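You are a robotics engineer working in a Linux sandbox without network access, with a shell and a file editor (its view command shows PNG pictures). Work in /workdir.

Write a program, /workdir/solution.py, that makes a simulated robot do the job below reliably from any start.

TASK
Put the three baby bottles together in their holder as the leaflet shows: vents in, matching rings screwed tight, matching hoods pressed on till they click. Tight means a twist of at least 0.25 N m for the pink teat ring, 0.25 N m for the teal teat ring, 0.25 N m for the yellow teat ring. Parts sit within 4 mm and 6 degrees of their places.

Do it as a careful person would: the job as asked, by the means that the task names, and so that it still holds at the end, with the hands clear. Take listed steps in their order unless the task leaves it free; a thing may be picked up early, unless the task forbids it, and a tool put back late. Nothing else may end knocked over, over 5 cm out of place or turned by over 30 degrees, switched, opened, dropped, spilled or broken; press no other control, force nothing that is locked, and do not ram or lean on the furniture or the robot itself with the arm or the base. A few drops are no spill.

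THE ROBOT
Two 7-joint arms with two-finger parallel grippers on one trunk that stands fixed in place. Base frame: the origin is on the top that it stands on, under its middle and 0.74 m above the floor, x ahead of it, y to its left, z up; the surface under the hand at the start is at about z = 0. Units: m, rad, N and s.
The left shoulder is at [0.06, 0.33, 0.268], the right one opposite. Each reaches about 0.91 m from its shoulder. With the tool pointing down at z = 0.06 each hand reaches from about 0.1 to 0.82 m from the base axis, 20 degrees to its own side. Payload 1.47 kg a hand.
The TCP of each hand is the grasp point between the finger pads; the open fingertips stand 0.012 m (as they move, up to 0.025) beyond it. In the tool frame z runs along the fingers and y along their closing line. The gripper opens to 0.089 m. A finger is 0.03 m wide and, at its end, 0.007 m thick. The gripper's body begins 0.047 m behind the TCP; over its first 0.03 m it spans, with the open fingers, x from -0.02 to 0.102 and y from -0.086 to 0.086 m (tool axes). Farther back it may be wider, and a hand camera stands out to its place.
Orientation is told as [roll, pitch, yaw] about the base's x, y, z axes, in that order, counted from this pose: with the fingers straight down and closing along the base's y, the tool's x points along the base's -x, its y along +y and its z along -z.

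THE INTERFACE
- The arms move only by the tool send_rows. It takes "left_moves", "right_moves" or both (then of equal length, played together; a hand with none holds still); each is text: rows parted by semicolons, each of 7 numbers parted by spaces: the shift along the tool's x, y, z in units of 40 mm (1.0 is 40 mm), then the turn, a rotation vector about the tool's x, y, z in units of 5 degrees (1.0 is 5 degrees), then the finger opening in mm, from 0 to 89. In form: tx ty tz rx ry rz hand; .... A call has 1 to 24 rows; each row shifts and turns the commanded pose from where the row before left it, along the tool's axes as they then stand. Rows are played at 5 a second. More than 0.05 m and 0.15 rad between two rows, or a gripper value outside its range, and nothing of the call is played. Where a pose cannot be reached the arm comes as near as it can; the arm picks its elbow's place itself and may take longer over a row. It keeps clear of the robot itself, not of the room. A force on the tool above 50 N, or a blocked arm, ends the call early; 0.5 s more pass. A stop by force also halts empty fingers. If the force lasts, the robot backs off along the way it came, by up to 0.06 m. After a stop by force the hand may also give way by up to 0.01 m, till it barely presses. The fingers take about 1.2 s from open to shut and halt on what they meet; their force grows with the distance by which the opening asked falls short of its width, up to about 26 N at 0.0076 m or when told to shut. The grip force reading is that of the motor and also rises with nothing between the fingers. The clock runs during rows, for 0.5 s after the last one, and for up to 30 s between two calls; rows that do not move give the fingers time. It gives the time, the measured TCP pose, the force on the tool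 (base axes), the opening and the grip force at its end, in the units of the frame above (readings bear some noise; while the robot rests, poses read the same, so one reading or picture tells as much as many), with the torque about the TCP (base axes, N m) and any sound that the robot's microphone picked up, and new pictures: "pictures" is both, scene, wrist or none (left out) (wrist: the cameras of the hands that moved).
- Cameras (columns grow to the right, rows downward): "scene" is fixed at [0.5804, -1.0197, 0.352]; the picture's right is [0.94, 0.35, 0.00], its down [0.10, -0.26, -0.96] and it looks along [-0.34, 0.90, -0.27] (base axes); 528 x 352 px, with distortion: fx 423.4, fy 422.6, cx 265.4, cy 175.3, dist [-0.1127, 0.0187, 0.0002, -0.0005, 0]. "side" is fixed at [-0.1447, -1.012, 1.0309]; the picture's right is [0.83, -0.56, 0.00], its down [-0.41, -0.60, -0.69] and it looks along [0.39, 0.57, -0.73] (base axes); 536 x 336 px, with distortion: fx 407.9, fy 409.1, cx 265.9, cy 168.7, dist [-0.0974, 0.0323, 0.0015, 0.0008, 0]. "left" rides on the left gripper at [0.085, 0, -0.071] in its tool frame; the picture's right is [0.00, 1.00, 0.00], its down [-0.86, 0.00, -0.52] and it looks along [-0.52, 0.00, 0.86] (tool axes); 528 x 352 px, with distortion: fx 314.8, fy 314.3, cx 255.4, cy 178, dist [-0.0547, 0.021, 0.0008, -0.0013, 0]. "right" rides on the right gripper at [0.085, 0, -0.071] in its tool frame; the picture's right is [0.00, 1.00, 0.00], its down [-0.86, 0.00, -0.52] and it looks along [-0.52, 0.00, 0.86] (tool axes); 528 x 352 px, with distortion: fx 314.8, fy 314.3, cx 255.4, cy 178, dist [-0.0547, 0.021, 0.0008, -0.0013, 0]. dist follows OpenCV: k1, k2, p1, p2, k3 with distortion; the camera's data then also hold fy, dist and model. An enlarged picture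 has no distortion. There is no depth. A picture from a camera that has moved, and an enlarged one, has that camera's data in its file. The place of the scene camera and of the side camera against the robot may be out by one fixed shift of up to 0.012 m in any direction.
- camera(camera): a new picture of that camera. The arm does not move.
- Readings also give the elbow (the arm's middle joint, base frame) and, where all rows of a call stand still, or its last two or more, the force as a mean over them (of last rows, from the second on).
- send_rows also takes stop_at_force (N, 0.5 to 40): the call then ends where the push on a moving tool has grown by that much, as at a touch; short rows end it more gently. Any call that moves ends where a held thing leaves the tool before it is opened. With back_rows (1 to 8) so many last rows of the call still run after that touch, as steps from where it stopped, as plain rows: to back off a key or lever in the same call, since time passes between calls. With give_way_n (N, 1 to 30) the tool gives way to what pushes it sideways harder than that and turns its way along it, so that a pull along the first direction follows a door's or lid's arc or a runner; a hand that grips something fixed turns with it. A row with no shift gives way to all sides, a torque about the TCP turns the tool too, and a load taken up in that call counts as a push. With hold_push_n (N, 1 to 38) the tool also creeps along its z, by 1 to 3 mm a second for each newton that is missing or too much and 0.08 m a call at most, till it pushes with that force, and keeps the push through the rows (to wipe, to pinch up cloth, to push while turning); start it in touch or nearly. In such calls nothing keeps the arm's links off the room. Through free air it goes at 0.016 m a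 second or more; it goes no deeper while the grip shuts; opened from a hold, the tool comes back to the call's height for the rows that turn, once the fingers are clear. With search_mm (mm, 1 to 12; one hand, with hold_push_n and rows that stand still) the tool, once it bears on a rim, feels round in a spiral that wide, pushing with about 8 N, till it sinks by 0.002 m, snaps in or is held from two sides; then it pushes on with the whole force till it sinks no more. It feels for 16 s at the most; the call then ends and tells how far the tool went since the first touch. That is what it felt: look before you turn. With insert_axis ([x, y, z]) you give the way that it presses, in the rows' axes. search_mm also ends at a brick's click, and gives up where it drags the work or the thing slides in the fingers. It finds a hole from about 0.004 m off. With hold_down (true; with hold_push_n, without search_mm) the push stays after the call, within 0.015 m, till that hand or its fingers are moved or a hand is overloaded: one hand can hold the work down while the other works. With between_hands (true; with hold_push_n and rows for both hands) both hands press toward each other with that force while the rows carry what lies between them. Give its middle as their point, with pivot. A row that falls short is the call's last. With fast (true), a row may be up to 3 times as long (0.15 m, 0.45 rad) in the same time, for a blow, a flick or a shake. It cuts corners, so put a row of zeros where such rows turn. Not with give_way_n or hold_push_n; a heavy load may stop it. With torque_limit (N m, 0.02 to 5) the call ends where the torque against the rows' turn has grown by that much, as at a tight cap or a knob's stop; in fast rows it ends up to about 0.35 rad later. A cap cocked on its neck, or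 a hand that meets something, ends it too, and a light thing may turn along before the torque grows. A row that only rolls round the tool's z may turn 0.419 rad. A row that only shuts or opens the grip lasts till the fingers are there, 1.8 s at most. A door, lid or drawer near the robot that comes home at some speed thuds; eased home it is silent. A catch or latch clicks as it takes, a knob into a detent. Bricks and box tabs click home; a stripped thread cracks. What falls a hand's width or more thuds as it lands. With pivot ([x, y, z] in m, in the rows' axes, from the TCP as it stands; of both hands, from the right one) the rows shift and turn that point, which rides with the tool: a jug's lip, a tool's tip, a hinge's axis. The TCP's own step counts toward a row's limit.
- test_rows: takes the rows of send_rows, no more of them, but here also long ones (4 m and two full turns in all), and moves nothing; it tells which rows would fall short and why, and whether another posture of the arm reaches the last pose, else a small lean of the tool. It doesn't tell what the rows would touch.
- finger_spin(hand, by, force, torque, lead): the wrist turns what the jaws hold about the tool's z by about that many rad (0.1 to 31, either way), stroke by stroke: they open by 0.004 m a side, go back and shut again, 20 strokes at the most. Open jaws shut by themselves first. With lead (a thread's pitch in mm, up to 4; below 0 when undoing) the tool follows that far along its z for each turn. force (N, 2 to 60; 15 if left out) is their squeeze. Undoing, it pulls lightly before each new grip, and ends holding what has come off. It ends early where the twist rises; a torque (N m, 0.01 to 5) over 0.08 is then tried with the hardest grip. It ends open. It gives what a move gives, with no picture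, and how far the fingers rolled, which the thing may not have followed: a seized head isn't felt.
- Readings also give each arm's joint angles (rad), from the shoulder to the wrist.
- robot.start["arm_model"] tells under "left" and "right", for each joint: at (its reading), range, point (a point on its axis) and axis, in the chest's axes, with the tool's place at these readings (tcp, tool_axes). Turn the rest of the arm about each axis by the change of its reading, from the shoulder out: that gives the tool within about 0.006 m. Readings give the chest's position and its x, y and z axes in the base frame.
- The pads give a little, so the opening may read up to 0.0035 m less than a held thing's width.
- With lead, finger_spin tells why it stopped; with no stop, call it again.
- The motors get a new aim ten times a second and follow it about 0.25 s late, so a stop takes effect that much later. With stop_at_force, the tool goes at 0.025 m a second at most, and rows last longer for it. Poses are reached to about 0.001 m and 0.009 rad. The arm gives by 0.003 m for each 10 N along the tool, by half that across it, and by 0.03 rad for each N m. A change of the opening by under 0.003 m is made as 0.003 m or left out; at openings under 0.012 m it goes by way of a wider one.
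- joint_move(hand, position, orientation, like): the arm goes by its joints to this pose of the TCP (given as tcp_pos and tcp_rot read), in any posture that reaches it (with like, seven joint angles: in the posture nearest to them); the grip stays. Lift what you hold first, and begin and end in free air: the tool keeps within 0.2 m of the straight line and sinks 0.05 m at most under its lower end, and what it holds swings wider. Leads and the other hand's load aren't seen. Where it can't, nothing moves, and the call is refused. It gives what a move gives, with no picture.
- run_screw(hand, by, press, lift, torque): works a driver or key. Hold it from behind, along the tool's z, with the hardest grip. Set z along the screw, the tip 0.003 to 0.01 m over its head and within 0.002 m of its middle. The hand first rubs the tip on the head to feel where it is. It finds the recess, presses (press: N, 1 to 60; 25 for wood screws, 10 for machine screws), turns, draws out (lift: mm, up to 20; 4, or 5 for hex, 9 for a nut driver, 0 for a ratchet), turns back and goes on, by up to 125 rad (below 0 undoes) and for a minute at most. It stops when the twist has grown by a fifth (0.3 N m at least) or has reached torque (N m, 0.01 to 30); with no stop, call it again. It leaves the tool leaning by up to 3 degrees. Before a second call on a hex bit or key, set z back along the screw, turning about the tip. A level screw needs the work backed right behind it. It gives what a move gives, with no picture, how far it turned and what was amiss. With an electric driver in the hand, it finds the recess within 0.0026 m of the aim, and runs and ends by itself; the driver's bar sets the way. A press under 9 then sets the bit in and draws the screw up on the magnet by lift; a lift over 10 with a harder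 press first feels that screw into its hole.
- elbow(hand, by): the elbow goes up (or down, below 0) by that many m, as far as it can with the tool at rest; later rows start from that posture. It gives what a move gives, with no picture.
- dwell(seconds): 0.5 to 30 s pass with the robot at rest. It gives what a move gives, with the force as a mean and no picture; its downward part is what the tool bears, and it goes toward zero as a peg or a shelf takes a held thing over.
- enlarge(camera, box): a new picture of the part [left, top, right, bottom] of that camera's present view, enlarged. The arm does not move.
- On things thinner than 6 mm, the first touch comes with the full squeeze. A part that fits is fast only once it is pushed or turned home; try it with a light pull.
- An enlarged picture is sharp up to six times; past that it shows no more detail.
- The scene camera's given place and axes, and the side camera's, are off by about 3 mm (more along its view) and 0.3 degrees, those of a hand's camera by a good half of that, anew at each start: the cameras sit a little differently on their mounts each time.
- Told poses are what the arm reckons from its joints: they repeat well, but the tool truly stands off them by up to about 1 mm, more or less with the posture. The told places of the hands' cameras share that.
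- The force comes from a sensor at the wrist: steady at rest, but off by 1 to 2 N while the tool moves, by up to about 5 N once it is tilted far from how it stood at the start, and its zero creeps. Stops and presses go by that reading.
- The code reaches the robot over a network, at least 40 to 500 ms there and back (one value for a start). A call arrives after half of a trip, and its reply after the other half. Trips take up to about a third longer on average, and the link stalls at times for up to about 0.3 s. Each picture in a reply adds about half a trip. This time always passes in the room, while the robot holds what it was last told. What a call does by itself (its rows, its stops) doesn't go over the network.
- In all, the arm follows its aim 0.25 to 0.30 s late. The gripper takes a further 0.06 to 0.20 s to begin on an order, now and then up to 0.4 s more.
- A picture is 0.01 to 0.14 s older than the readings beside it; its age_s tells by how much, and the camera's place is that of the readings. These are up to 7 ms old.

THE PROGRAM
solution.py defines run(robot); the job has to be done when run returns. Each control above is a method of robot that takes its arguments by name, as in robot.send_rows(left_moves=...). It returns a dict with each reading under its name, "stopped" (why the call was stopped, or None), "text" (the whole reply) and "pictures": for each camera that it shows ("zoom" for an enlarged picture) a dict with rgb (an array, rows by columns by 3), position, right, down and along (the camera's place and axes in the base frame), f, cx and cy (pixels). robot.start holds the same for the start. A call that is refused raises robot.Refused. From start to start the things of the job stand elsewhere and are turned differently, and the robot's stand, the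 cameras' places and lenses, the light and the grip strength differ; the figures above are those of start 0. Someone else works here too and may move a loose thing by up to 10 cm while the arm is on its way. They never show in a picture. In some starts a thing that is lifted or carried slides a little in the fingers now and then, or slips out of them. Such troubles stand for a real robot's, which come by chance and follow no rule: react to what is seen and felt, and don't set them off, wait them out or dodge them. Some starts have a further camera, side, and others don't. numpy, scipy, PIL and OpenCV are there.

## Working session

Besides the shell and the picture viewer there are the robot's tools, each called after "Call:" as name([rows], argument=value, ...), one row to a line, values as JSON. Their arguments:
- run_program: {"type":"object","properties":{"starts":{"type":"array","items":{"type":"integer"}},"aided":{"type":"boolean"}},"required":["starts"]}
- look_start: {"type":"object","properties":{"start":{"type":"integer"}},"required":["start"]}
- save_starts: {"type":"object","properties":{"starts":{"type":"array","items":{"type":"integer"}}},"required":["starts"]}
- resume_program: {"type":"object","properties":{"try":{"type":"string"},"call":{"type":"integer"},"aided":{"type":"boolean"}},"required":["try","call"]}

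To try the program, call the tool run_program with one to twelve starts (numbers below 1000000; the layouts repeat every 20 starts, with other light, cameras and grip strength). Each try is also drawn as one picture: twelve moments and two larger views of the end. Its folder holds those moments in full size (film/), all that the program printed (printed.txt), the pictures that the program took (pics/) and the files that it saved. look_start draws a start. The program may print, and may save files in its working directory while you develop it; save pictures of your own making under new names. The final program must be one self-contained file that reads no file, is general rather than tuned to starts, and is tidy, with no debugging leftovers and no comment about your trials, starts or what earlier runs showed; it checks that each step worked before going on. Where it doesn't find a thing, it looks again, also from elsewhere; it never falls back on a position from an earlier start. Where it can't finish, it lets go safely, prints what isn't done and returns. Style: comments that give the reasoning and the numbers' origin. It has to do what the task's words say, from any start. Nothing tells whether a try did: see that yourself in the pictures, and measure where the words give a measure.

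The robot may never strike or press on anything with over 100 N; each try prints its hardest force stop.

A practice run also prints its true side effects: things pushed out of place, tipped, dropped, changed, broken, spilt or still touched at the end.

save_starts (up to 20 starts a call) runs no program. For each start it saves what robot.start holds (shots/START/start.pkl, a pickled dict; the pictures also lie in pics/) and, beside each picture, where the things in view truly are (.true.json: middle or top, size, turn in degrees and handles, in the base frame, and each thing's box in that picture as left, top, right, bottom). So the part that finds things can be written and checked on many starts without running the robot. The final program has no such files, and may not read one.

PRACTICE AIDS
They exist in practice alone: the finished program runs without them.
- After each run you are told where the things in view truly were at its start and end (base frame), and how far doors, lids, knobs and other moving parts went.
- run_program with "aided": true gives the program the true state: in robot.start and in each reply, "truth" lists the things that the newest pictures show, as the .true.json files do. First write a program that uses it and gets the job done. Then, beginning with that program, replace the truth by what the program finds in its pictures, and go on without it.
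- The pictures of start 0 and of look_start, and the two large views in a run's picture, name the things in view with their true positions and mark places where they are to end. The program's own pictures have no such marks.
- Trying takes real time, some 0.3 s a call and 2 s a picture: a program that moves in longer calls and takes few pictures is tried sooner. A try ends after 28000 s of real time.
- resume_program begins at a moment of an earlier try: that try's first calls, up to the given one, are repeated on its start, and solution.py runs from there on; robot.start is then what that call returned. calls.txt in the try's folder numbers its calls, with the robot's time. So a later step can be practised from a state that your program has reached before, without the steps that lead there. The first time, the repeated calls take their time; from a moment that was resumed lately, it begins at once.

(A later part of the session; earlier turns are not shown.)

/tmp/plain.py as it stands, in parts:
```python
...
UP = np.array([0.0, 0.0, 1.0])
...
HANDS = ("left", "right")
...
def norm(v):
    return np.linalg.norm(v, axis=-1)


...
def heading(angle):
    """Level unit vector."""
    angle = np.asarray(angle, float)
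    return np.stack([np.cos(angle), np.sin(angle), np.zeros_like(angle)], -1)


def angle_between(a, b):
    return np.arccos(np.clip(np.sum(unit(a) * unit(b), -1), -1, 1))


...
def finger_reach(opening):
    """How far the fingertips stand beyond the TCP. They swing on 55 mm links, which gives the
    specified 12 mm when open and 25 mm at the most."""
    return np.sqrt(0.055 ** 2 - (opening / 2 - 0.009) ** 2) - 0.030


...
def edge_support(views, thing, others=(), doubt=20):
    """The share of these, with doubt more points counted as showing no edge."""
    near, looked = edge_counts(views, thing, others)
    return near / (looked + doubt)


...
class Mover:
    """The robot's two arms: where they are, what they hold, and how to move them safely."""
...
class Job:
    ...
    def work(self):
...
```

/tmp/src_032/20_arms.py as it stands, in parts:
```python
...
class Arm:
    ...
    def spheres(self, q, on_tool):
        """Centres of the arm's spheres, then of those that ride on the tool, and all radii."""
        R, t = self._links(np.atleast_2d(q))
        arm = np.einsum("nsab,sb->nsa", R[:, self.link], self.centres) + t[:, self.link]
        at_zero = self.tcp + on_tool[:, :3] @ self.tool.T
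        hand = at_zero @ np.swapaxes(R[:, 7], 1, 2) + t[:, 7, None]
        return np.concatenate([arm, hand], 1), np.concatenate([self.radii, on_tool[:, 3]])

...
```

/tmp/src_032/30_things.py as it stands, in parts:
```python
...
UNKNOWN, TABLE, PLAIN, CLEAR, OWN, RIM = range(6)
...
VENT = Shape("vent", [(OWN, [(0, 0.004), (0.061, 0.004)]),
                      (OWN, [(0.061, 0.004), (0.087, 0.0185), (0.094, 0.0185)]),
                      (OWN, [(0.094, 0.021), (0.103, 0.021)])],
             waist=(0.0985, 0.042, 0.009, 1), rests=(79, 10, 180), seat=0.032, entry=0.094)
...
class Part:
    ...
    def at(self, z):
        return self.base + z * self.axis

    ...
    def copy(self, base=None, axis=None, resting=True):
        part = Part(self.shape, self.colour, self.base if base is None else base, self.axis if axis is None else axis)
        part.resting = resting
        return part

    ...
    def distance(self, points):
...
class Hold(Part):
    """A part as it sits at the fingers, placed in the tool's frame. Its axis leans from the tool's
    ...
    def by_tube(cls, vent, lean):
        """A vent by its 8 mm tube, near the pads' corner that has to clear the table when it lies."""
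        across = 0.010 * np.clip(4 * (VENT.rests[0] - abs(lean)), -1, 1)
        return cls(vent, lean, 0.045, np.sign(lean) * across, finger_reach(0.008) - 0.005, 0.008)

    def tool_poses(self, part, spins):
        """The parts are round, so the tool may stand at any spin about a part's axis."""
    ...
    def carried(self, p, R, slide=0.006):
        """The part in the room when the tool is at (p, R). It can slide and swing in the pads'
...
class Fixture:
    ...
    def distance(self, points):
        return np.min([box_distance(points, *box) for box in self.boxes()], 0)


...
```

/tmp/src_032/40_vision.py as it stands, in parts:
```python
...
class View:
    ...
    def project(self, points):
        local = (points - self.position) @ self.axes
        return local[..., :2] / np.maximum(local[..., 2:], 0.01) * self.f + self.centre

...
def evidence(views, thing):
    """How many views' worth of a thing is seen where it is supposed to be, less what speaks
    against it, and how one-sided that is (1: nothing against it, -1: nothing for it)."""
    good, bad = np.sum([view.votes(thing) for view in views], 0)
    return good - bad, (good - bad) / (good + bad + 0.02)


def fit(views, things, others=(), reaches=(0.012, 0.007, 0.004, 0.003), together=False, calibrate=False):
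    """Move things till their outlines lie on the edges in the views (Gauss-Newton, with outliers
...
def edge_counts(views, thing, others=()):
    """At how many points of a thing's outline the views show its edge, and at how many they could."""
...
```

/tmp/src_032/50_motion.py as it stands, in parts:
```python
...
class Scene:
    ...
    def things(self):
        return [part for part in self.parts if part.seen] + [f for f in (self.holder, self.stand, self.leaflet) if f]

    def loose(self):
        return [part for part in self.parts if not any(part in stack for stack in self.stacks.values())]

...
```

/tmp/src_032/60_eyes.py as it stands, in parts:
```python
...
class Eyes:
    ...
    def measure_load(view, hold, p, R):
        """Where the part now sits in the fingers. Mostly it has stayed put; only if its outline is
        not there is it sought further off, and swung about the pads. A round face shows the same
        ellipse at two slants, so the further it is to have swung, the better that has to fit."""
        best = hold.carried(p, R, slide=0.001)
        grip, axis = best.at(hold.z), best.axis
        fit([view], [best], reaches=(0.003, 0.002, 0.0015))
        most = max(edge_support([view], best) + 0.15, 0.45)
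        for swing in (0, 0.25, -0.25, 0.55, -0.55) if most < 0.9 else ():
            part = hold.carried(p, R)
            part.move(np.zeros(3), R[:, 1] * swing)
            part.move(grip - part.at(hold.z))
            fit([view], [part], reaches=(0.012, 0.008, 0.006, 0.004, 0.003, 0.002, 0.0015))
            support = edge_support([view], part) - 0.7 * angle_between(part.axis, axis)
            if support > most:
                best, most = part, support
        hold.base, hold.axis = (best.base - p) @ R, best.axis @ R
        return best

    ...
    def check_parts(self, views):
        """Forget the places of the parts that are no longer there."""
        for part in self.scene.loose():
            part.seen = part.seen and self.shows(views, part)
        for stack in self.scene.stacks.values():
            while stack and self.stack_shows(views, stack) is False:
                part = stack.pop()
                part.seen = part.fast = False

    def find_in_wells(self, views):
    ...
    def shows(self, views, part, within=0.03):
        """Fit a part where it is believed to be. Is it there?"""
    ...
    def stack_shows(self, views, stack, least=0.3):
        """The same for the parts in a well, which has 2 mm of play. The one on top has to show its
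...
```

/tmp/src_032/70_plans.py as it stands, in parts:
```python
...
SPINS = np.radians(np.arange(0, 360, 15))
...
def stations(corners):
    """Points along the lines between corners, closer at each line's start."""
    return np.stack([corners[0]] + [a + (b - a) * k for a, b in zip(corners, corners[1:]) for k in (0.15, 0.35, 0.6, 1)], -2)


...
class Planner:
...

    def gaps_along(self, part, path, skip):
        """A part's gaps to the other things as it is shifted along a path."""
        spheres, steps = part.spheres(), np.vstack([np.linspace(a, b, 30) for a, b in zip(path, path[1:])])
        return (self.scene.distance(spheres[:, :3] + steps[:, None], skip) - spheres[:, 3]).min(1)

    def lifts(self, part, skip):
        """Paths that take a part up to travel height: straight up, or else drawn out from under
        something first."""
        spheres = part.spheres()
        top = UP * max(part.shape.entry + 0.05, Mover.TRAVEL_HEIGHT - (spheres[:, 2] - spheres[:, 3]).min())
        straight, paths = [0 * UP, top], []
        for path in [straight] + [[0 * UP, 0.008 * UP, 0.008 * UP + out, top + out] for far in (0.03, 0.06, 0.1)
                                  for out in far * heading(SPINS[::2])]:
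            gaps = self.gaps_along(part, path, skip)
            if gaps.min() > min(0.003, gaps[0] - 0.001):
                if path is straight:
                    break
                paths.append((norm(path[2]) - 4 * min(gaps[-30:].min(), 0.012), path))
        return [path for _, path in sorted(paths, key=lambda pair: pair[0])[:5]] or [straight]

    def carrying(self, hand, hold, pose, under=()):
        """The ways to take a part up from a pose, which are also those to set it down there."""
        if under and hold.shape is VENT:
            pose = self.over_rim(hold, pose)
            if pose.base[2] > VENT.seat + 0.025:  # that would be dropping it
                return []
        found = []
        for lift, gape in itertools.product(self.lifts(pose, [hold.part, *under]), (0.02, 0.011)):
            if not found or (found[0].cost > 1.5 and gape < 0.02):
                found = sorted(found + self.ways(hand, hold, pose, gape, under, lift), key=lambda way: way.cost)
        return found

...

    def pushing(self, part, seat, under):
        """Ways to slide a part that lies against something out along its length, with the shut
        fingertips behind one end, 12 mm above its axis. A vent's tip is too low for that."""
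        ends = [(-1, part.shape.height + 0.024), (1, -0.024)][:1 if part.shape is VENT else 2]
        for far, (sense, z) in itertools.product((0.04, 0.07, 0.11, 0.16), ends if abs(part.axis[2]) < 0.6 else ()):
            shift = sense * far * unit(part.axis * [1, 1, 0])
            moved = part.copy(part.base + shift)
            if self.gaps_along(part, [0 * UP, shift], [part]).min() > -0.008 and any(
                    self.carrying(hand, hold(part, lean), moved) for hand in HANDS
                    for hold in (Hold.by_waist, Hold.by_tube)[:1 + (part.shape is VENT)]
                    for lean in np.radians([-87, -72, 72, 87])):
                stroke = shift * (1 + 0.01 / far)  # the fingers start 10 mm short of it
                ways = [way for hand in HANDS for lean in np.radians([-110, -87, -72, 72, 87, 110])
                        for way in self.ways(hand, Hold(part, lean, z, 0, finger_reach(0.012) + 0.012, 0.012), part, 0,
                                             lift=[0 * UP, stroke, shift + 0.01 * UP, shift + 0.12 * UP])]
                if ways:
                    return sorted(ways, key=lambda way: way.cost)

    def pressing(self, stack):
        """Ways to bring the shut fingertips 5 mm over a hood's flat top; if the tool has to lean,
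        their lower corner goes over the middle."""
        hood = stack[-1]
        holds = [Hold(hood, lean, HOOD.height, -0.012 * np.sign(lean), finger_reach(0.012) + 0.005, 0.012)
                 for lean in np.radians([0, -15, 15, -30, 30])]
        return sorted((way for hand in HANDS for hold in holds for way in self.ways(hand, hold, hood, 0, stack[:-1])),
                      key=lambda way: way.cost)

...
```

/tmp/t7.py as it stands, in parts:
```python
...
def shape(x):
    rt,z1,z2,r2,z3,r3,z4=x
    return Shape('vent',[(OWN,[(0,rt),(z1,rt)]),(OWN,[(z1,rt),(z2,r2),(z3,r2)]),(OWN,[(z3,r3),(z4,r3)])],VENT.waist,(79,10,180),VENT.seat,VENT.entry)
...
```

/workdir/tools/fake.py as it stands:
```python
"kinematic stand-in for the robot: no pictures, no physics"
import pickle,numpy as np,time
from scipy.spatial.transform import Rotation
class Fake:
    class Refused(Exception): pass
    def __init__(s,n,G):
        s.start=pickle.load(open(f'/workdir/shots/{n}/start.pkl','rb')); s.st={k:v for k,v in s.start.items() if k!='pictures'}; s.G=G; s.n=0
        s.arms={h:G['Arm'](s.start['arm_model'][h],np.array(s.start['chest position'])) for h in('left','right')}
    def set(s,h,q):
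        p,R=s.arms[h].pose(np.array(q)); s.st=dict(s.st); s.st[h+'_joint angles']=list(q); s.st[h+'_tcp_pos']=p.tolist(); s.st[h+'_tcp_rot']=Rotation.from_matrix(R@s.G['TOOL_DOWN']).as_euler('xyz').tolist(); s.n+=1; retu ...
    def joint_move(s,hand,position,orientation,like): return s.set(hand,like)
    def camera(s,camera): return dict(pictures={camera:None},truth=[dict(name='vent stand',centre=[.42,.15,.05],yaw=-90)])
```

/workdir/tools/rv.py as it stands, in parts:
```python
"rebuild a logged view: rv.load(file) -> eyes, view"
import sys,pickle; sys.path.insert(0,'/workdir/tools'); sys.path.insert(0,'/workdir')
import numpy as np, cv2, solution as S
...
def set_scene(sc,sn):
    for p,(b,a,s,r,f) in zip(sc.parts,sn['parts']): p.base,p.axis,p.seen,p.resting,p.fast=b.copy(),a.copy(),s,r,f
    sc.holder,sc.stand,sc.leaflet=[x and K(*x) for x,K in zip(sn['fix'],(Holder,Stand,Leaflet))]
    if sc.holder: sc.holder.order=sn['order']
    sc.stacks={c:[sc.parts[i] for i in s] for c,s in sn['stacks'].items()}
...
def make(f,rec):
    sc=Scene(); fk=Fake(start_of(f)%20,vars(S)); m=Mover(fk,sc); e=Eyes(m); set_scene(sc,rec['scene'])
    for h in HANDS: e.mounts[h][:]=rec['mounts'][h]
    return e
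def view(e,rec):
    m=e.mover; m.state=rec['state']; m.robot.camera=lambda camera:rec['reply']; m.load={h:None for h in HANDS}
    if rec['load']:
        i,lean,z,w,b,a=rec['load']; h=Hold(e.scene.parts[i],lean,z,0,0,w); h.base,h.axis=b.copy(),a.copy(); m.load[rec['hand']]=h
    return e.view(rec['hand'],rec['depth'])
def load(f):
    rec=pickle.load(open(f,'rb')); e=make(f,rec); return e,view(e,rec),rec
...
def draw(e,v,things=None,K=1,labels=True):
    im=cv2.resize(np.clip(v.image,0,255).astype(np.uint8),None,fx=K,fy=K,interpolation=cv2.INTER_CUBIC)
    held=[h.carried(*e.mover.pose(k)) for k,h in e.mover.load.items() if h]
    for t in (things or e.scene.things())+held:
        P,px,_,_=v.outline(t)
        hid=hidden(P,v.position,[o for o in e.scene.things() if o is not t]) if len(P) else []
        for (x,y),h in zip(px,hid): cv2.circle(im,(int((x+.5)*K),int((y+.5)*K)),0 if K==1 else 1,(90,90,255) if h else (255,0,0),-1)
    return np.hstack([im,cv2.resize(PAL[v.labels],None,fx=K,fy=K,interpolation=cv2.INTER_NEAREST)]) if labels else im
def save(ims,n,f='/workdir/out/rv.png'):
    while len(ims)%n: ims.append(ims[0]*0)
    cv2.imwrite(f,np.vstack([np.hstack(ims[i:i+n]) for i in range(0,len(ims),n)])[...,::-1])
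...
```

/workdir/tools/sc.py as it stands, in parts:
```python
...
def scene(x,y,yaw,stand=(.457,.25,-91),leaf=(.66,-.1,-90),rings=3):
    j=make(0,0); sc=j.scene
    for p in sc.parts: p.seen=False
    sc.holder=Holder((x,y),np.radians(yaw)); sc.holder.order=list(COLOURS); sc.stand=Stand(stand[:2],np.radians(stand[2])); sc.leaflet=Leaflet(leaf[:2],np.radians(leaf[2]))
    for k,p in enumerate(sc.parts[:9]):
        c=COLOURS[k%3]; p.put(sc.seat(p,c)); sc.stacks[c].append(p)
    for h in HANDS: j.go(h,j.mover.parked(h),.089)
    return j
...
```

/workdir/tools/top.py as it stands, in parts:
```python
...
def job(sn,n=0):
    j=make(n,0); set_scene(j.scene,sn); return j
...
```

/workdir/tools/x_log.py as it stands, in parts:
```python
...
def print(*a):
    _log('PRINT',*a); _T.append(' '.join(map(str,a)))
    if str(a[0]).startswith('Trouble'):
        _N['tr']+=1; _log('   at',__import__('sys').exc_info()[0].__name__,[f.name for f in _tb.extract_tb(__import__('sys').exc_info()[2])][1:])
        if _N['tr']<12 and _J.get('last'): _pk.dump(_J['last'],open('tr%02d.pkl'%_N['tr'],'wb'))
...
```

```bash
cd /workdir; grep -v "    rows" runs/032_start15/log.txt | grep -n -B6 -A3 "missed" | cut -c1-200; awk '$1>300 && $1<480' runs/032_start15/log.txt | grep -A2 -E "stop_at_force" | cut -c1-200 | head -30; ls runs/032_start19/*.pkl runs/032_start4/s*.pkl | grep -v /v; grep FAIL /tmp/plA.txt /tmp/plB.txt | sed 's/\(ROOM([a-z ]*) ![^.]*\. \)\+/ROOM.. /g' | cut -c1-700
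```

```text
52- 218.6    25 #140    look 24 teal bottle moved [0. 0. 0.] ev 0.00/0.00 edge 0/0 err [-0.9 -0.3  0. ] tilt 0/0
53- 228.0    25 #146    look 25 blue vent moved [0.6 0.7 0. ] ev 0.51/0.69 edge 36/41 err [-0.3  0.4 -0.5] tilt 0/0
54- 228.0    26 #146 pick left blue vent lean -87 cost 1.1 at [0.3424 0.3363 0.0317] 
55- 233.4    26 #148 approach left blue vent lean -87 cost 1.1 at [0.3424 0.3363 0.0317]
56- 234.3    26 #150    look 26 blue vent moved [-0.5 -0.9  0.3] ev 1.00/0.98 edge 113/113 err [-1.1 -1.2 -0.1] tilt 80/79
57- 235.7    26 #152    look 27 blue vent moved [-0.3 -0.9  0.1] ev 0.97/0.98 edge 129/127 err [-1.4 -2.1 -0. ] tilt 80/79
58: 241.2    26 #155 PRINT Trouble: the fingers have missed the blue vent.
59- 241.2    26 #155    at Trouble ['step', 'g', 'pick', 'close_on']
60- 245.0    26 #158 survey
61- 290.0    35 #180   surveyed 10 unseen [] {'pink': 2, 'teal': 2, 'yellow': 1} ['pink', 'teal', 'yellow']
62- 290.0    35 #180   err [0.5 0.1] dyaw -0.1 ['[-0.5 -0.5  0. ] tilt 0/0', '[-0.1  0.1  0. ] tilt 0/0', '[-0.4  0.1  0. ] tilt 0/0', '[-0.5  0.5 -0.5] tilt 0/0', '[-0.1  0.1 -0.5] tilt 0/0', '[-0.2 
63- 290.0    37 #180 pick left blue vent lean -87 cost 1.0 at [0.3428 0.3366 0.0317] 
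64- 309.6    37 #184 approach left blue vent lean -87 cost 1.0 at [0.3428 0.3366 0.0317]
65- 310.4    37 #186    look 28 blue vent moved [-0.7 -0.8  0.7] ev 0.99/0.97 edge 115/115 err [-0.8 -0.8  0.2] tilt 80/79
66- 312.6    37 #188    look 29 blue vent moved [-0.7 -0.8 -0.4] ev 0.98/0.98 edge 129/126 err [-1.5 -1.6 -0.3] tilt 80/79
67: 318.1    37 #191 PRINT Trouble: the fingers have missed the blue vent.
68- 318.1    37 #191    at Trouble ['step', 'g', 'pick', 'close_on']
69- 321.9    37 #194 survey
70- 365.6    47 #216   surveyed 10 unseen [] {'pink': 2, 'teal': 2, 'yellow': 1} ['pink', 'teal', 'yellow']
 313.7    37 #190     rows l 3 {'stop_at_force': 5} [0.3411, 0.3352, 0.0315] F [-0.2, 0.5, 0.0] Tz 0.02 op 0.0281  
 316.7    37 #191     rows l 1  [0.3423, 0.3353, 0.0326] F [-0.3, 0.3, 0.1] Tz 0.01 op 0.0128  
 318.1    37 #191 PRINT Trouble: the fingers have missed the blue vent.
--
 389.1    50 #226     rows l 3 {'stop_at_force': 5} [0.341, 0.3387, 0.031] F [-0.6, 0.6, 0.3] Tz 0.01 op 0.0275  
 392.1    50 #227     rows l 1  [0.341, 0.3387, 0.031] F [-0.8, 0.6, 0.4] Tz 0.01 op 0.01  
 393.6    50 #228     rows l 6  [0.3409, 0.3389, 0.1756] F [-0.5, 0.7, 0.0] Tz 0.0 op 0.01  
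--
 406.1    52 #236     rows l 2 {'stop_at_force': 3} [0.3375, -0.0507, 0.0308] F [-0.7, 0.1, 0.5] Tz -0.01 op 0.01 stopped in row 2 (left hand): the force on the tool changed by as much as was asked; t
 408.0    52 #237     rows l 1  [0.3374, -0.0507, 0.0307] F [-0.9, 0.3, 0.2] Tz 0.0 op 0.0275  
 409.2    52 #238     rows l 3  [0.3281, -0.05, 0.095] F [-0.9, 0.5, -0.3] Tz -0.01 op 0.0275  
--
 423.8    53 #249     rows l 3 {'stop_at_force': 5} [0.395, -0.0508, 0.0382] F [-0.8, 1.1, 0.1] Tz 0.04 op 0.0615  
 426.9    53 #250     rows l 1  [0.3955, -0.0508, 0.038] F [-0.7, 0.9, 0.3] Tz 0.02 op 0.0399  
 428.8    53 #251     rows l 6  [0.3952, -0.0502, 0.1827] F [-0.5, 0.7, -0.3] Tz 0.01 op 0.0399  
--
 440.0    54 #261     rows l 5 {'stop_at_force': 3} [0.1484, 0.0372, 0.1542] F [-1.3, 1.0, -0.3] Tz -0.13 op 0.0399  
 444.9    54 #262     rows l 1  [0.1484, 0.0372, 0.1541] F [-1.4, 1.1, -0.3] Tz -0.15 op 0.0621  
 446.1    54 #263     rows l 3  [0.1716, -0.0137, 0.1867] F [-1.2, 0.9, -0.4] Tz -0.14 op 0.0621  
--
 462.6    55 #276     rows r 3 {'stop_at_force': 5} [0.2786, -0.559, 0.0245] F [-0.3, 0.1, 0.5] Tz 0.0 op 0.0768  
 465.6    55 #277     rows r 1  [0.2785, -0.5591, 0.0246] F [-0.4, -0.1, 0.9] Tz 0.0 op 0.0559  
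 467.6    55 #278     rows r 7  [0.2782, -0.5582, 0.1862] F [-0.3, 0.2, -0.1] Tz 0.0 op 0.0559  
--
 476.1    55 #285     rows r 2 {'stop_at_force': 3} [0.1259, -0.123, 0.1434] F [-0.4, 0.2, 1.1] Tz 0.0 op 0.0559 stopped in row 2 (right hand): the force on the tool changed by as much as was asked; t
 478.2    55 #286     rows r 3  [0.126, -0.1226, 0.1433] F [-0.7, -1.3, 4.7] Tz 0.0 op 0.0559  
 479.4    55 #287     rows r 2  [0.1263, -0.1221, 0.1433] F [-1.0, -2.4, 10.8] Tz 0.0 op 0.0559  
runs/032_start19/sv02.pkl
runs/032_start19/sv03.pkl
runs/032_start19/sv04.pkl
runs/032_start19/tr01.pkl
runs/032_start19/tr02.pkl
runs/032_start19/tr03.pkl
runs/032_start19/tr04.pkl
runs/032_start19/tr05.pkl
runs/032_start19/tr06.pkl
runs/032_start19/tr07.pkl
runs/032_start4/sv02.pkl
runs/032_start4/sv03.pkl
runs/032_start4/sv04.pkl
runs/032_start4/sv05.pkl
/tmp/plB.txt:110 FAIL 30s [ 0.26 -0.12] -155 b:L-15/0.2 DROP0[0.34 0.13] b:L0/0.1 >L0/0.1 b:L0/0.1 >L0/0.1 b:L0/0.1 DROP90[0.52 0.3 ] b:L-40/1.1 >L-40/0.8 v:R-60/0.7 >R-60/1.2 v:L-40/0.7 >L-40/0.6 v:L-50/0.7 >L-50/1.0 t:R0/0.1 DROP0[ 0.51 -0.32] t:R0/0.0 >R0/0.0 S2.00 t:L0/0.2 >L0/0.1 S2.00 t:R0/0.1 DROP119[ 0.2  -0.05] t:R110/1.3 DROP119[ 0.13 -0.09] ROOM.. h:R0/0.2 >R0/0.1 h:L0/0.2 DROP90[ 0.31 -0.29] h:R50/0.6 >R50/1.0
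/tmp/plB.txt:118 FAIL 45s [ 0.19 -0.01] -88 b:L0/0.1 >L0/0.1 b:L0/0.0 >L0/0.0 b:L0/0.0 >L0/0.0 v:L-40/1.0 >L-40/0.6 v:L-60/0.4 DROP180[0.2 0.2] v:L-40/0.7 >L-40/0.5 v:L135/0.7 >TABLEL135/2.2 v:L-40/0.7 >L-40/0.6 t:R0/0.1 >R0/0.1 S2.00 t:R0/0.1 >R0/0.1 S2.00 t:R-30/1.1 DROP0[ 0.1  -0.05] ROOM.. h:R0/0.1 >R0/0.1 h:L0/0.2 >L0/0.1
/tmp/plB.txt:140 FAIL 32s [0.16 0.05] -80 b:R0/0.1 >R0/0.1 b:L0/0.1 >L0/0.1 b:L-15/0.2 >L-15/0.2 v:L-50/1.4 >L-50/0.8 v:L-40/0.9 >L-40/0.6 v:L-40/0.7 >L-40/0.6 t:R0/0.1 >R0/0.1 S2.00 t:L0/0.1 >L0/0.1 ROOM.. t:R-15/0.5 DROP119[ 0.09 -0.18] t:R87/0.5 >R87/2.7 S2.00 h:R0/0.1 >R0/0.2 h:R0/0.1 >R0/0.1
/tmp/plB.txt:146 FAIL 38s [ 0.22 -0.16] 94 b:L-30/0.5 DROP180[0.22 0.21] b:L0/0.1 >L0/0.1 b:L-15/0.6 >L-15/0.2 b:R135/0.9 DROP0[ 0.2 -0. ] b:R-15/0.3 DROP180[ 0.14 -0.02] b:R135/1.0 DROP180[ 0.12 -0.05] ROOM(pink bottle) v:R87/1.5 >TABLER87/1.1 ROOM.. v:R-50/0.7 DROP180[ 0.3  -0.06] v:R-87/0.1 >R-87/2.4 v:R-40/0.8 >R-40/0.5 t:R0/0.1 >R0/0.2 S2.00 t:R0/0.1 >R0/0.1 S2.00 h:L0/0.1 >L0/0.0 h:R0/0.1 >R0/0.1
```

```bash
cd /workdir; OMP_NUM_THREADS=1 python3 - <<'EOF'
import sys; sys.path.insert(0,'/workdir/tools')
from rv import *
f='/workdir/runs/032_start19/sv02.pkl'; D=pickle.load(open(f,'rb'))
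e=make(f,D['views'][0]); V=[view(e,r) for r in D['views']]; set_scene(e.scene,D['post']); sc=e.scene
p=[p for p in sc.loose() if p.shape is VENT][0]; print(p.base,p.axis,p.middle,p.resting,sc.stand.base,np.degrees(sc.stand.yaw),sc.leaflet.base,np.degrees(sc.leaflet.yaw))
print(((p.spheres()[:,:3]-sc.stand.base)@sc.stand.axes).round(4))
ims=[]
for v in V:
    c=v.project(p.middle)
    if (c>40).all() and (c<v.size-40).all():
        im=draw(e,v,K=3,labels=False); im=cv2.copyMakeBorder(im,200,200,200,200,0); x,y=(c*3+200).astype(int); ims.append(im[y-200:y+200,x-200:x+200])
save(ims,4)
f='/workdir/runs/032_start4/sv03.pkl'; D=pickle.load(open(f,'rb'))
e=make(f,D['views'][0]); V=[view(e,r) for r in D['views']]; set_scene(e.scene,D['pre']); sc=e.scene
st=sc.stacks['yellow']; p=st[0]; print(p.base,[ (t['centre'],t['tilt']) for r in D['views'] for t in r['reply']['truth'] if t['name']=='yellow bottle'][:1])
others=[t for t in sc.things() if t is not p]; q=p.copy(); fit(V[:10],[q],others,reaches=(0.007, 0.004, 0.003, 0.002)); print(q.base,[edge_counts([v],q,others) for v in V],evidence(V,q))
ims2=[]
for v in V:
    c=v.project(p.middle)
    if (c>20).all() and (c<v.size-20).all():
        im=draw(e,v,things=[q],K=3,labels=False); im=cv2.copyMakeBorder(im,200,200,200,200,0); x,y=(c*3+200).astype(int); ims2.append(im[y-200:y+200,x-200:x+200])
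save(ims[:4]+ims2[:8],4)
EOF
```

```text
[0.4906 0.2974 0.0018] [-0.9784  0.0295  0.2048] [0.4402 0.2989 0.0123] True [0.4449 0.1792 0.    ] 97.84650049156512 [ 0.6723 -0.2008  0.    ] -92.32042700082553
[[ 0.1122 -0.0537  0.0034]
 [ 0.1146 -0.0397  0.0064]
 [ 0.1169 -0.0257  0.0093]
 [ 0.1193 -0.0117  0.0123]
 [ 0.1216  0.0023  0.0153]
 [ 0.124   0.0163  0.0183]
 [ 0.1264  0.0303  0.0212]]
[ 0.1572 -0.0328  0.008 ] [([0.162, -0.039, 0.07], 10)]
[ 0.1592 -0.0343  0.008 ] [(np.int64(0), 0), (np.int64(0), 0), (np.int64(0), np.int64(0)), (np.int64(9), np.int64(20)), (np.int64(4), np.int64(21)), (np.int64(0), 0), (np.int64(0), 0), (np.int64(5), np.int64(20)), (np.int64(3), np.int64(25)), (np.int64(1), np.int64(18)), (np.int64(10), np.int64(40)), (np.int64(11), np.int64(41)), (np.int64(16), np.int64(43)), (np.int64(0), 0), (np.int64(0), 0), (np.int64(0), 0), (np.int64(0), 0), (np.int64(0), 0), (np.int64(0), 0), (np.int64(0), 0), (np.int64(0), 0), (np.int64(6), np.int64(15)), (np.int64(0), 0), (np.int64(0), 0), (np.int64(0), 0), (np.int64(0), np.int64(0)), (np.int64(0), 0)] (np.float64(2.316471070817684), np.float64(0.6183149959363288))
```

View /workdir/out/rv.png

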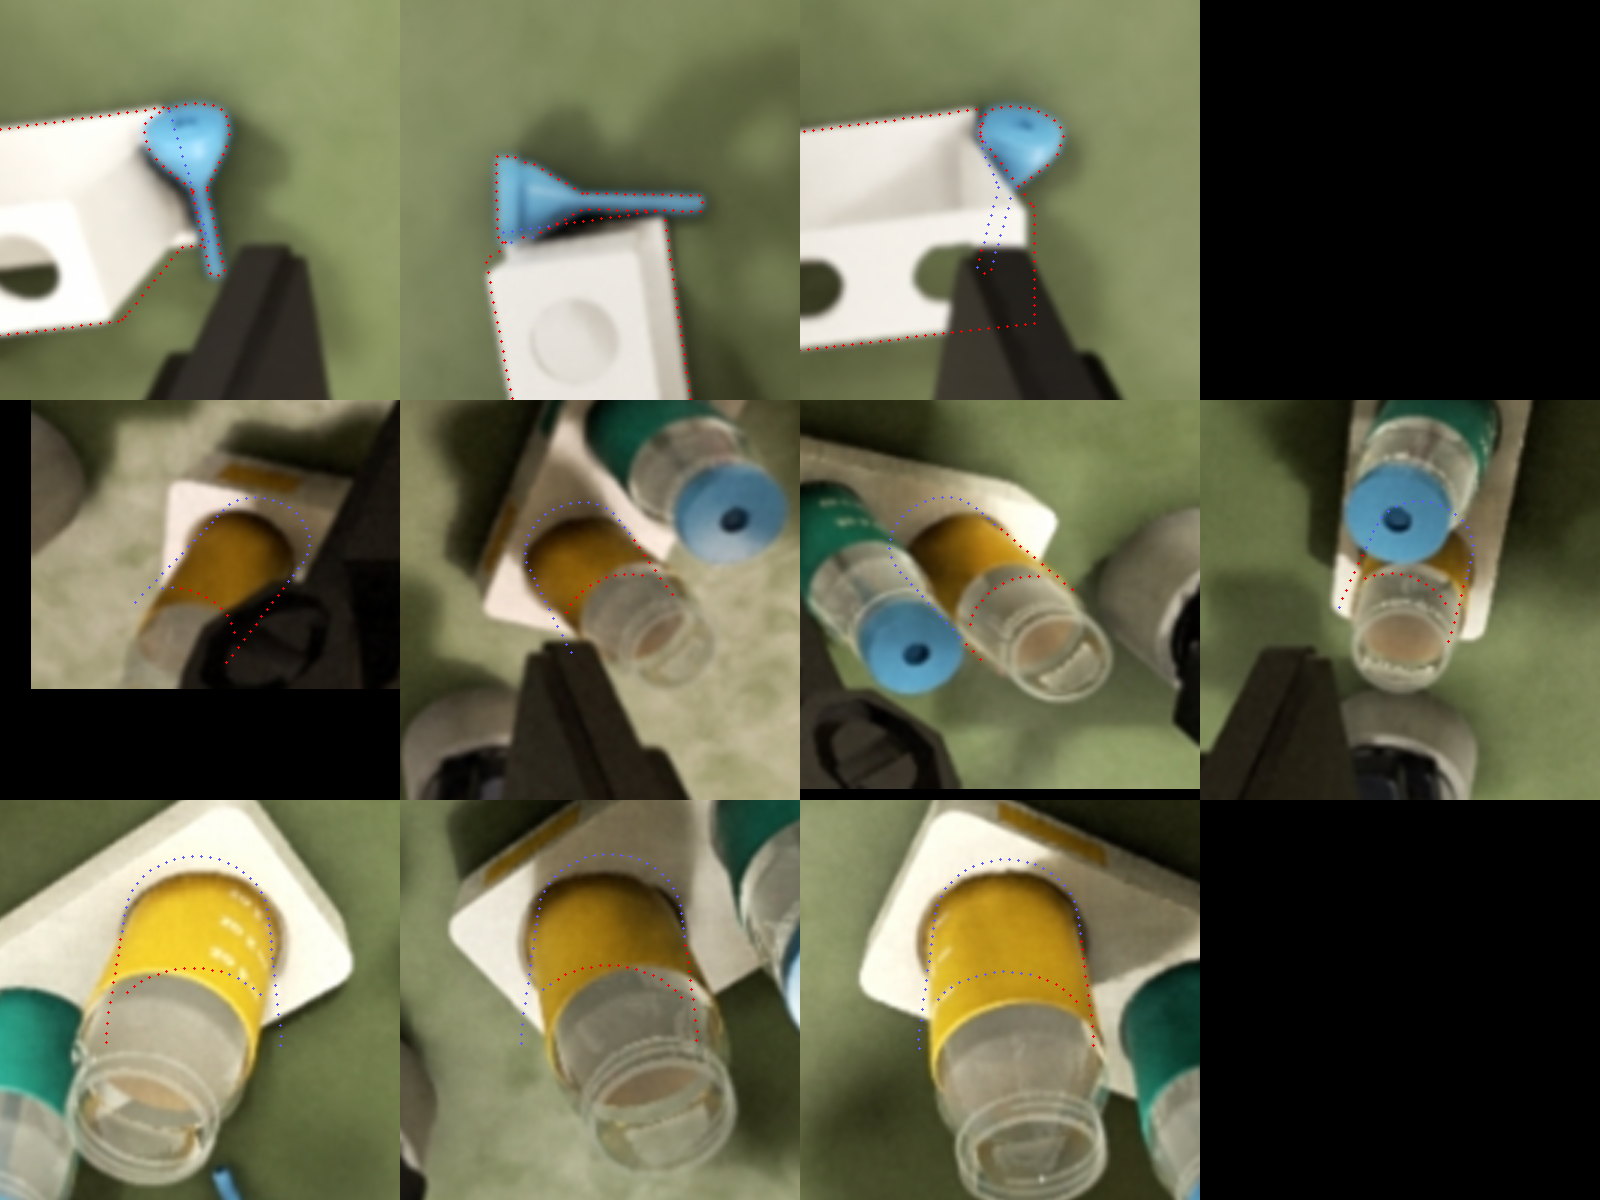

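```bash
cd /workdir; cat > /tmp/e5.py <<'EOF'
import sys; sys.path.insert(0,'/tmp'); from ed1 import sub
# vent profile
sub('30_things.py','''(OWN, [(0.061, 0.004), (0.087, 0.0185), (0.094, 0.0185)]),
                      (OWN, [(0.094, 0.021), (0.103, 0.021)])],''','''(OWN, [(0.061, 0.004), (0.0862, 0.0178), (0.0935, 0.0178)]),
                      (OWN, [(0.0935, 0.021), (0.1027, 0.021)])],''')
sub('30_things.py','''        """A vent by its 8 mm tube, near the pads' corner that has to clear the table when it lies."""
        across = 0.010 * np.clip(4 * (VENT.rests[0] - abs(lean)), -1, 1)
        return cls(vent, lean, 0.045, np.sign(lean) * across, finger_reach(0.008) - 0.005, 0.008)
''','''        """A vent by its 8 mm tube, near the pads' corner that has to clear the table when it lies.
        The pads end 4 mm short of the cone."""
        across = 0.010 * np.clip(4 * (VENT.rests[0] - abs(lean)), -1, 1)
        return cls(vent, lean, 0.042 + across, np.sign(lean) * across, finger_reach(0.008) - 0.005, 0.008)
''')
sub('60_eyes.py','''        not there is it sought further off, and swung about the pads. A round face shows the same
        ellipse at two slants, so the further it is to have swung, the better that has to fit."""
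        best = hold.carried(p, R, slide=0.001)
        grip, axis = best.at(hold.z), best.axis
        fit([view], [best], reaches=(0.003, 0.002, 0.0015))
        most = max(edge_support([view], best) + 0.15, 0.45)
''','''        not there is it sought further off, and swung about the pads. A vent's flange that faces the
        camera shows the same ellipse at two slants, so there a swing needs much more to speak for it."""
        best, doubt = hold.carried(p, R, slide=0.001), 0.7 if hold.shape is VENT and hold.lean > 0.4 else 0.1
        grip, axis = best.at(hold.z), best.axis
        fit([view], [best], reaches=(0.003, 0.002, 0.0015))
        most = max(edge_support([view], best) + 0.17, 0.5)
''')
sub('60_eyes.py','''part) - 0.7 * angle_between(part.axis, axis)''','''part) - doubt * angle_between(part.axis, axis)''')
s=open('/workdir/src/70_plans.py').read()
a=s.index('    def gaps_along'); b=s.index('    def carrying')
s=s[:a]+'''    def gaps_along(self, part, path, skip):
        """The gaps between a part's spheres and the other things as it is shifted along a path."""
        spheres, steps = part.spheres(), np.vstack([np.linspace(a, b, 40) for a, b in zip(path, path[1:])])
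        return self.scene.distance(spheres[:, :3] + steps[:, None], skip) - spheres[:, 3]

    def lifts(self, part, skip):
        """Paths that take a part up to travel height: straight up, or else drawn out from under
        something first. It may touch things at the start, but what has come clear has to stay so,
        by 10 mm if possible: the stand tips at a touch that the wrist can't feel."""
        spheres = part.spheres()
        top = UP * max(part.shape.entry + 0.05, Mover.TRAVEL_HEIGHT - (spheres[:, 2] - spheres[:, 3]).min())
        straight, paths = [0 * UP, top], []
        for path in [straight] + [[0 * UP, 0.008 * UP, 0.008 * UP + out, top + out] for far in (0.03, 0.06, 0.09, 0.12)
                                  for out in far * heading(SPINS[::2])]:
            gaps = self.gaps_along(part, path, skip)
            nearest = gaps[gaps < np.maximum.accumulate(gaps) - 0.002].min(initial=0.01)
            if path is straight and nearest == 0.01:
                return [straight]
            if nearest > 0.004:
                paths.append((norm(path[-1] - top) - 15 * nearest, path))
        if not paths and part.axis[2] > 0.9:  # what seems to be above an upright part is a hole that it stands in
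            return [straight]
        return [path for _, path in sorted(paths, key=lambda pair: pair[0])[:5]]

'''+s[b:]
a=s.index('    def pushing'); b=s.index('    def pressing')
s=s[:a]+'''    def pushing(self, part, seat, under):
        """Ways to slide a part that lies against something out about along its length, with the
        shut fingertips behind one end, 12 mm above its axis. A vent's tip is too low for that."""
        ends = [(-1, part.shape.height + 0.024), (1, -0.024)][:1 if part.shape is VENT else 2]
        holds = [hold(part, lean) for lean in np.radians([-87, -72, 72, 87, -110, 110])
                 for hold in (Hold.by_waist, Hold.by_tube)[:1 + (part.shape is VENT)]]
        for far, (sense, z), aside in itertools.product((0.04, 0.07, 0.11, 0.16), ends if abs(part.axis[2]) < 0.6 else (),
                                                        (0, 0.2, -0.2)):
            shift = sense * far * heading(np.arctan2(part.axis[1], part.axis[0]) + aside)
            gaps, moved = self.gaps_along(part, [0 * UP, shift], [part]), part.copy(part.base + shift)
            if (gaps.min() > min(gaps[0].min(), 0) - 0.003
                    and any(self.carrying(hand, hold, moved) for hold in holds for hand in HANDS)):
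                stroke = shift * (1 + 0.01 / far)  # the fingers start 10 mm short of it
                ways = [way for hand in HANDS for lean in np.radians([-110, -87, -72, 72, 87, 110])
                        for way in self.ways(hand, Hold(part, lean, z, 0, finger_reach(0.012) + 0.012, 0.012), part, 0,
                                             lift=[0 * UP, stroke, shift + 0.01 * UP, shift + 0.12 * UP])]
                if ways:
                    return sorted(ways, key=lambda way: way.cost)

'''+s[b:]
open('/workdir/src/70_plans.py','w').write(s)
sub('60_eyes.py','''        """Forget the places of the parts that are no longer there."""
        for part in self.scene.loose():
            part.seen = part.seen and self.shows(views, part)
        for stack in self.scene.stacks.values():
            while stack and self.stack_shows(views, stack) is False:
                part = stack.pop()
                part.seen = part.fast = False
''','''        """Forget the places of the parts that are no longer there. One that sits askew in its well
        counts as loose again."""
        for part in self.scene.loose():
            part.seen = part.seen and self.shows(views, part)
        for stack in self.scene.stacks.values():
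            while stack and self.stack_shows(views, stack) is False:
                part = stack.pop()
                part.resting = part.fast = False
                part.seen = self.shows(views, part) and part.tilt > 0.07
''')
EOF
python3 /tmp/e5.py; tools/build.sh; cp solution.py /tmp/plain.py
cat > /tmp/t8.py <<'EOF'
import sys; sys.path.insert(0,'/workdir/tools')
from top import *
for f in sys.argv[1:]:
    D=pickle.load(open('/workdir/runs/'+f,'rb')); j=job(D['post'] if 'post' in D else D['scene']); t=time.process_time(); j.work(); print(f,'%ds'%(time.process_time()-t),' '.join(j.o)[:400])
EOF
OMP_NUM_THREADS=1 python3 /tmp/t8.py 032_start19/sv02.pkl 032_start4/v027.pkl 032_start15/v026.pkl 032_start12/v001.pkl 031_start5/v001.pkl
OMP_NUM_THREADS=1 python3 - <<'EOF'
import sys; sys.path.insert(0,'/workdir/tools')
from rv import *
f='/workdir/runs/032_start4/sv03.pkl'; D=pickle.load(open(f,'rb'))
e=make(f,D['views'][0]); V=[view(e,r) for r in D['views']]; set_scene(e.scene,D['pre']); sc=e.scene
p=sc.stacks['yellow'][0]; e.check_parts(V[:10]); print(p.seen,p.middle,np.degrees(p.tilt),p.resting,{c:len(s) for c,s in sc.stacks.items()},edge_counts(V[:10],p,sc.things()),evidence(V[:10],p))
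print([ (t['centre'],t['tilt']) for r in D['views'] for t in r['reply']['truth'] if t['name']=='yellow bottle'][:1])
EOF
```

```text
032_start19/sv02.pkl 28s PUSHL-72/1.5 v:L-87/1.1 >TABLEL-87/0.4 v:R-72/0.3 >R-72/2.0 t:R0/0.1 >R0/0.1 S2.00 t:R0/0.1 >R0/0.0 S2.00 t:L-15/0.2 >L-15/0.2 S2.00 h:R-15/0.7 >R-15/0.1 h:R0/0.3 >R0/0.1 h:R0/0.1 >R0/0.1
032_start4/v027.pkl 22s v:L-60/1.0 >L-60/1.2 t:R0/0.1 >R0/0.1 S2.00 t:L0/0.0 >L0/0.1 S2.00 t:R-15/0.2 >R-15/0.2 S2.00 h:R0/0.1 >R0/0.1 h:L0/0.2 >L0/0.1 h:L0/0.1 >L0/0.1
032_start15/v026.pkl 32s v:L-87/0.4 >TABLEL-87/0.2 v:L-50/0.5 >L-50/0.8 t:R0/0.1 >R0/0.3 S2.00 t:R-15/0.5 >R-15/0.2 S2.00 t:R-15/0.5 >R-15/0.2 S2.00 h:R0/0.3 >R0/0.3 h:R0/0.1 >R0/0.1 h:R0/0.1 >R0/0.1
032_start12/v001.pkl 61s b:L0/0.0 >L0/0.0 b:L-15/0.8 >L-15/0.2 b:L0/0.2 >L0/0.1 v:L-40/0.7 >L-40/0.6 v:L-15/0.7 >L-15/0.2 v:L-60/1.7 >L-60/1.3 t:R-15/0.4 >R-15/0.2 S2.00 t:R-15/0.4 >R-15/0.2 S2.00 t:L0/0.1 >L0/0.1 S2.00 h:R0/0.1 >R0/0.1 h:R0/0.1 >R0/0.1 h:R-30/0.4 >R-30/0.4
031_start5/v001.pkl 70s b:L0/0.1 >L0/0.0 b:L0/0.2 >L0/0.1 b:L15/0.4 >L15/0.3 v:L-50/0.5 >L-50/0.8 v:L-60/0.6 >L-60/1.3 v:L-72/0.1 >TABLEL-72/0.1 v:R-50/0.6 >R-50/0.8 t:R-30/0.9 >R-30/0.4 S2.00 t:R0/0.1 >R0/0.1 S2.00 t:R0/0.1 >R0/0.3 S1.75 h:R0/0.4 >R0/0.1 h:R0/0.1 >R0/0.1 h:R-30/0.8 >R-30/0.4
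True [ 0.1626 -0.0375  0.0692] 11.235771919551558 False {'pink': 2, 'teal': 2, 'yellow': 0} (np.int64(54), np.int64(93)) (np.float64(1.1474278456972464), np.float64(0.6710220982504582))
[([0.162, -0.039, 0.07], 10)]
```

```bash
cd /workdir; python3 - <<'EOF'
import sys; sys.path.insert(0,'/tmp'); from ed1 import sub
sub('70_plans.py','''[a + (b - a) * k for a, b in zip(corners, corners[1:]) for k in (0.15, 0.35, 0.6, 1)], -2)''','''[a + (b - a) * k for a, b in zip(corners, corners[1:])
                                    for k in (0.12, 0.27, 0.43, 0.6, 0.8, 1)], -2)''')
EOF
tools/build.sh; cp solution.py /tmp/plain.py; tools/build.sh tools/x_log.py /tmp/keep.py; rm -rf /tmp/src_033; cp -r src /tmp/src_033
```

```text
(no output)
```

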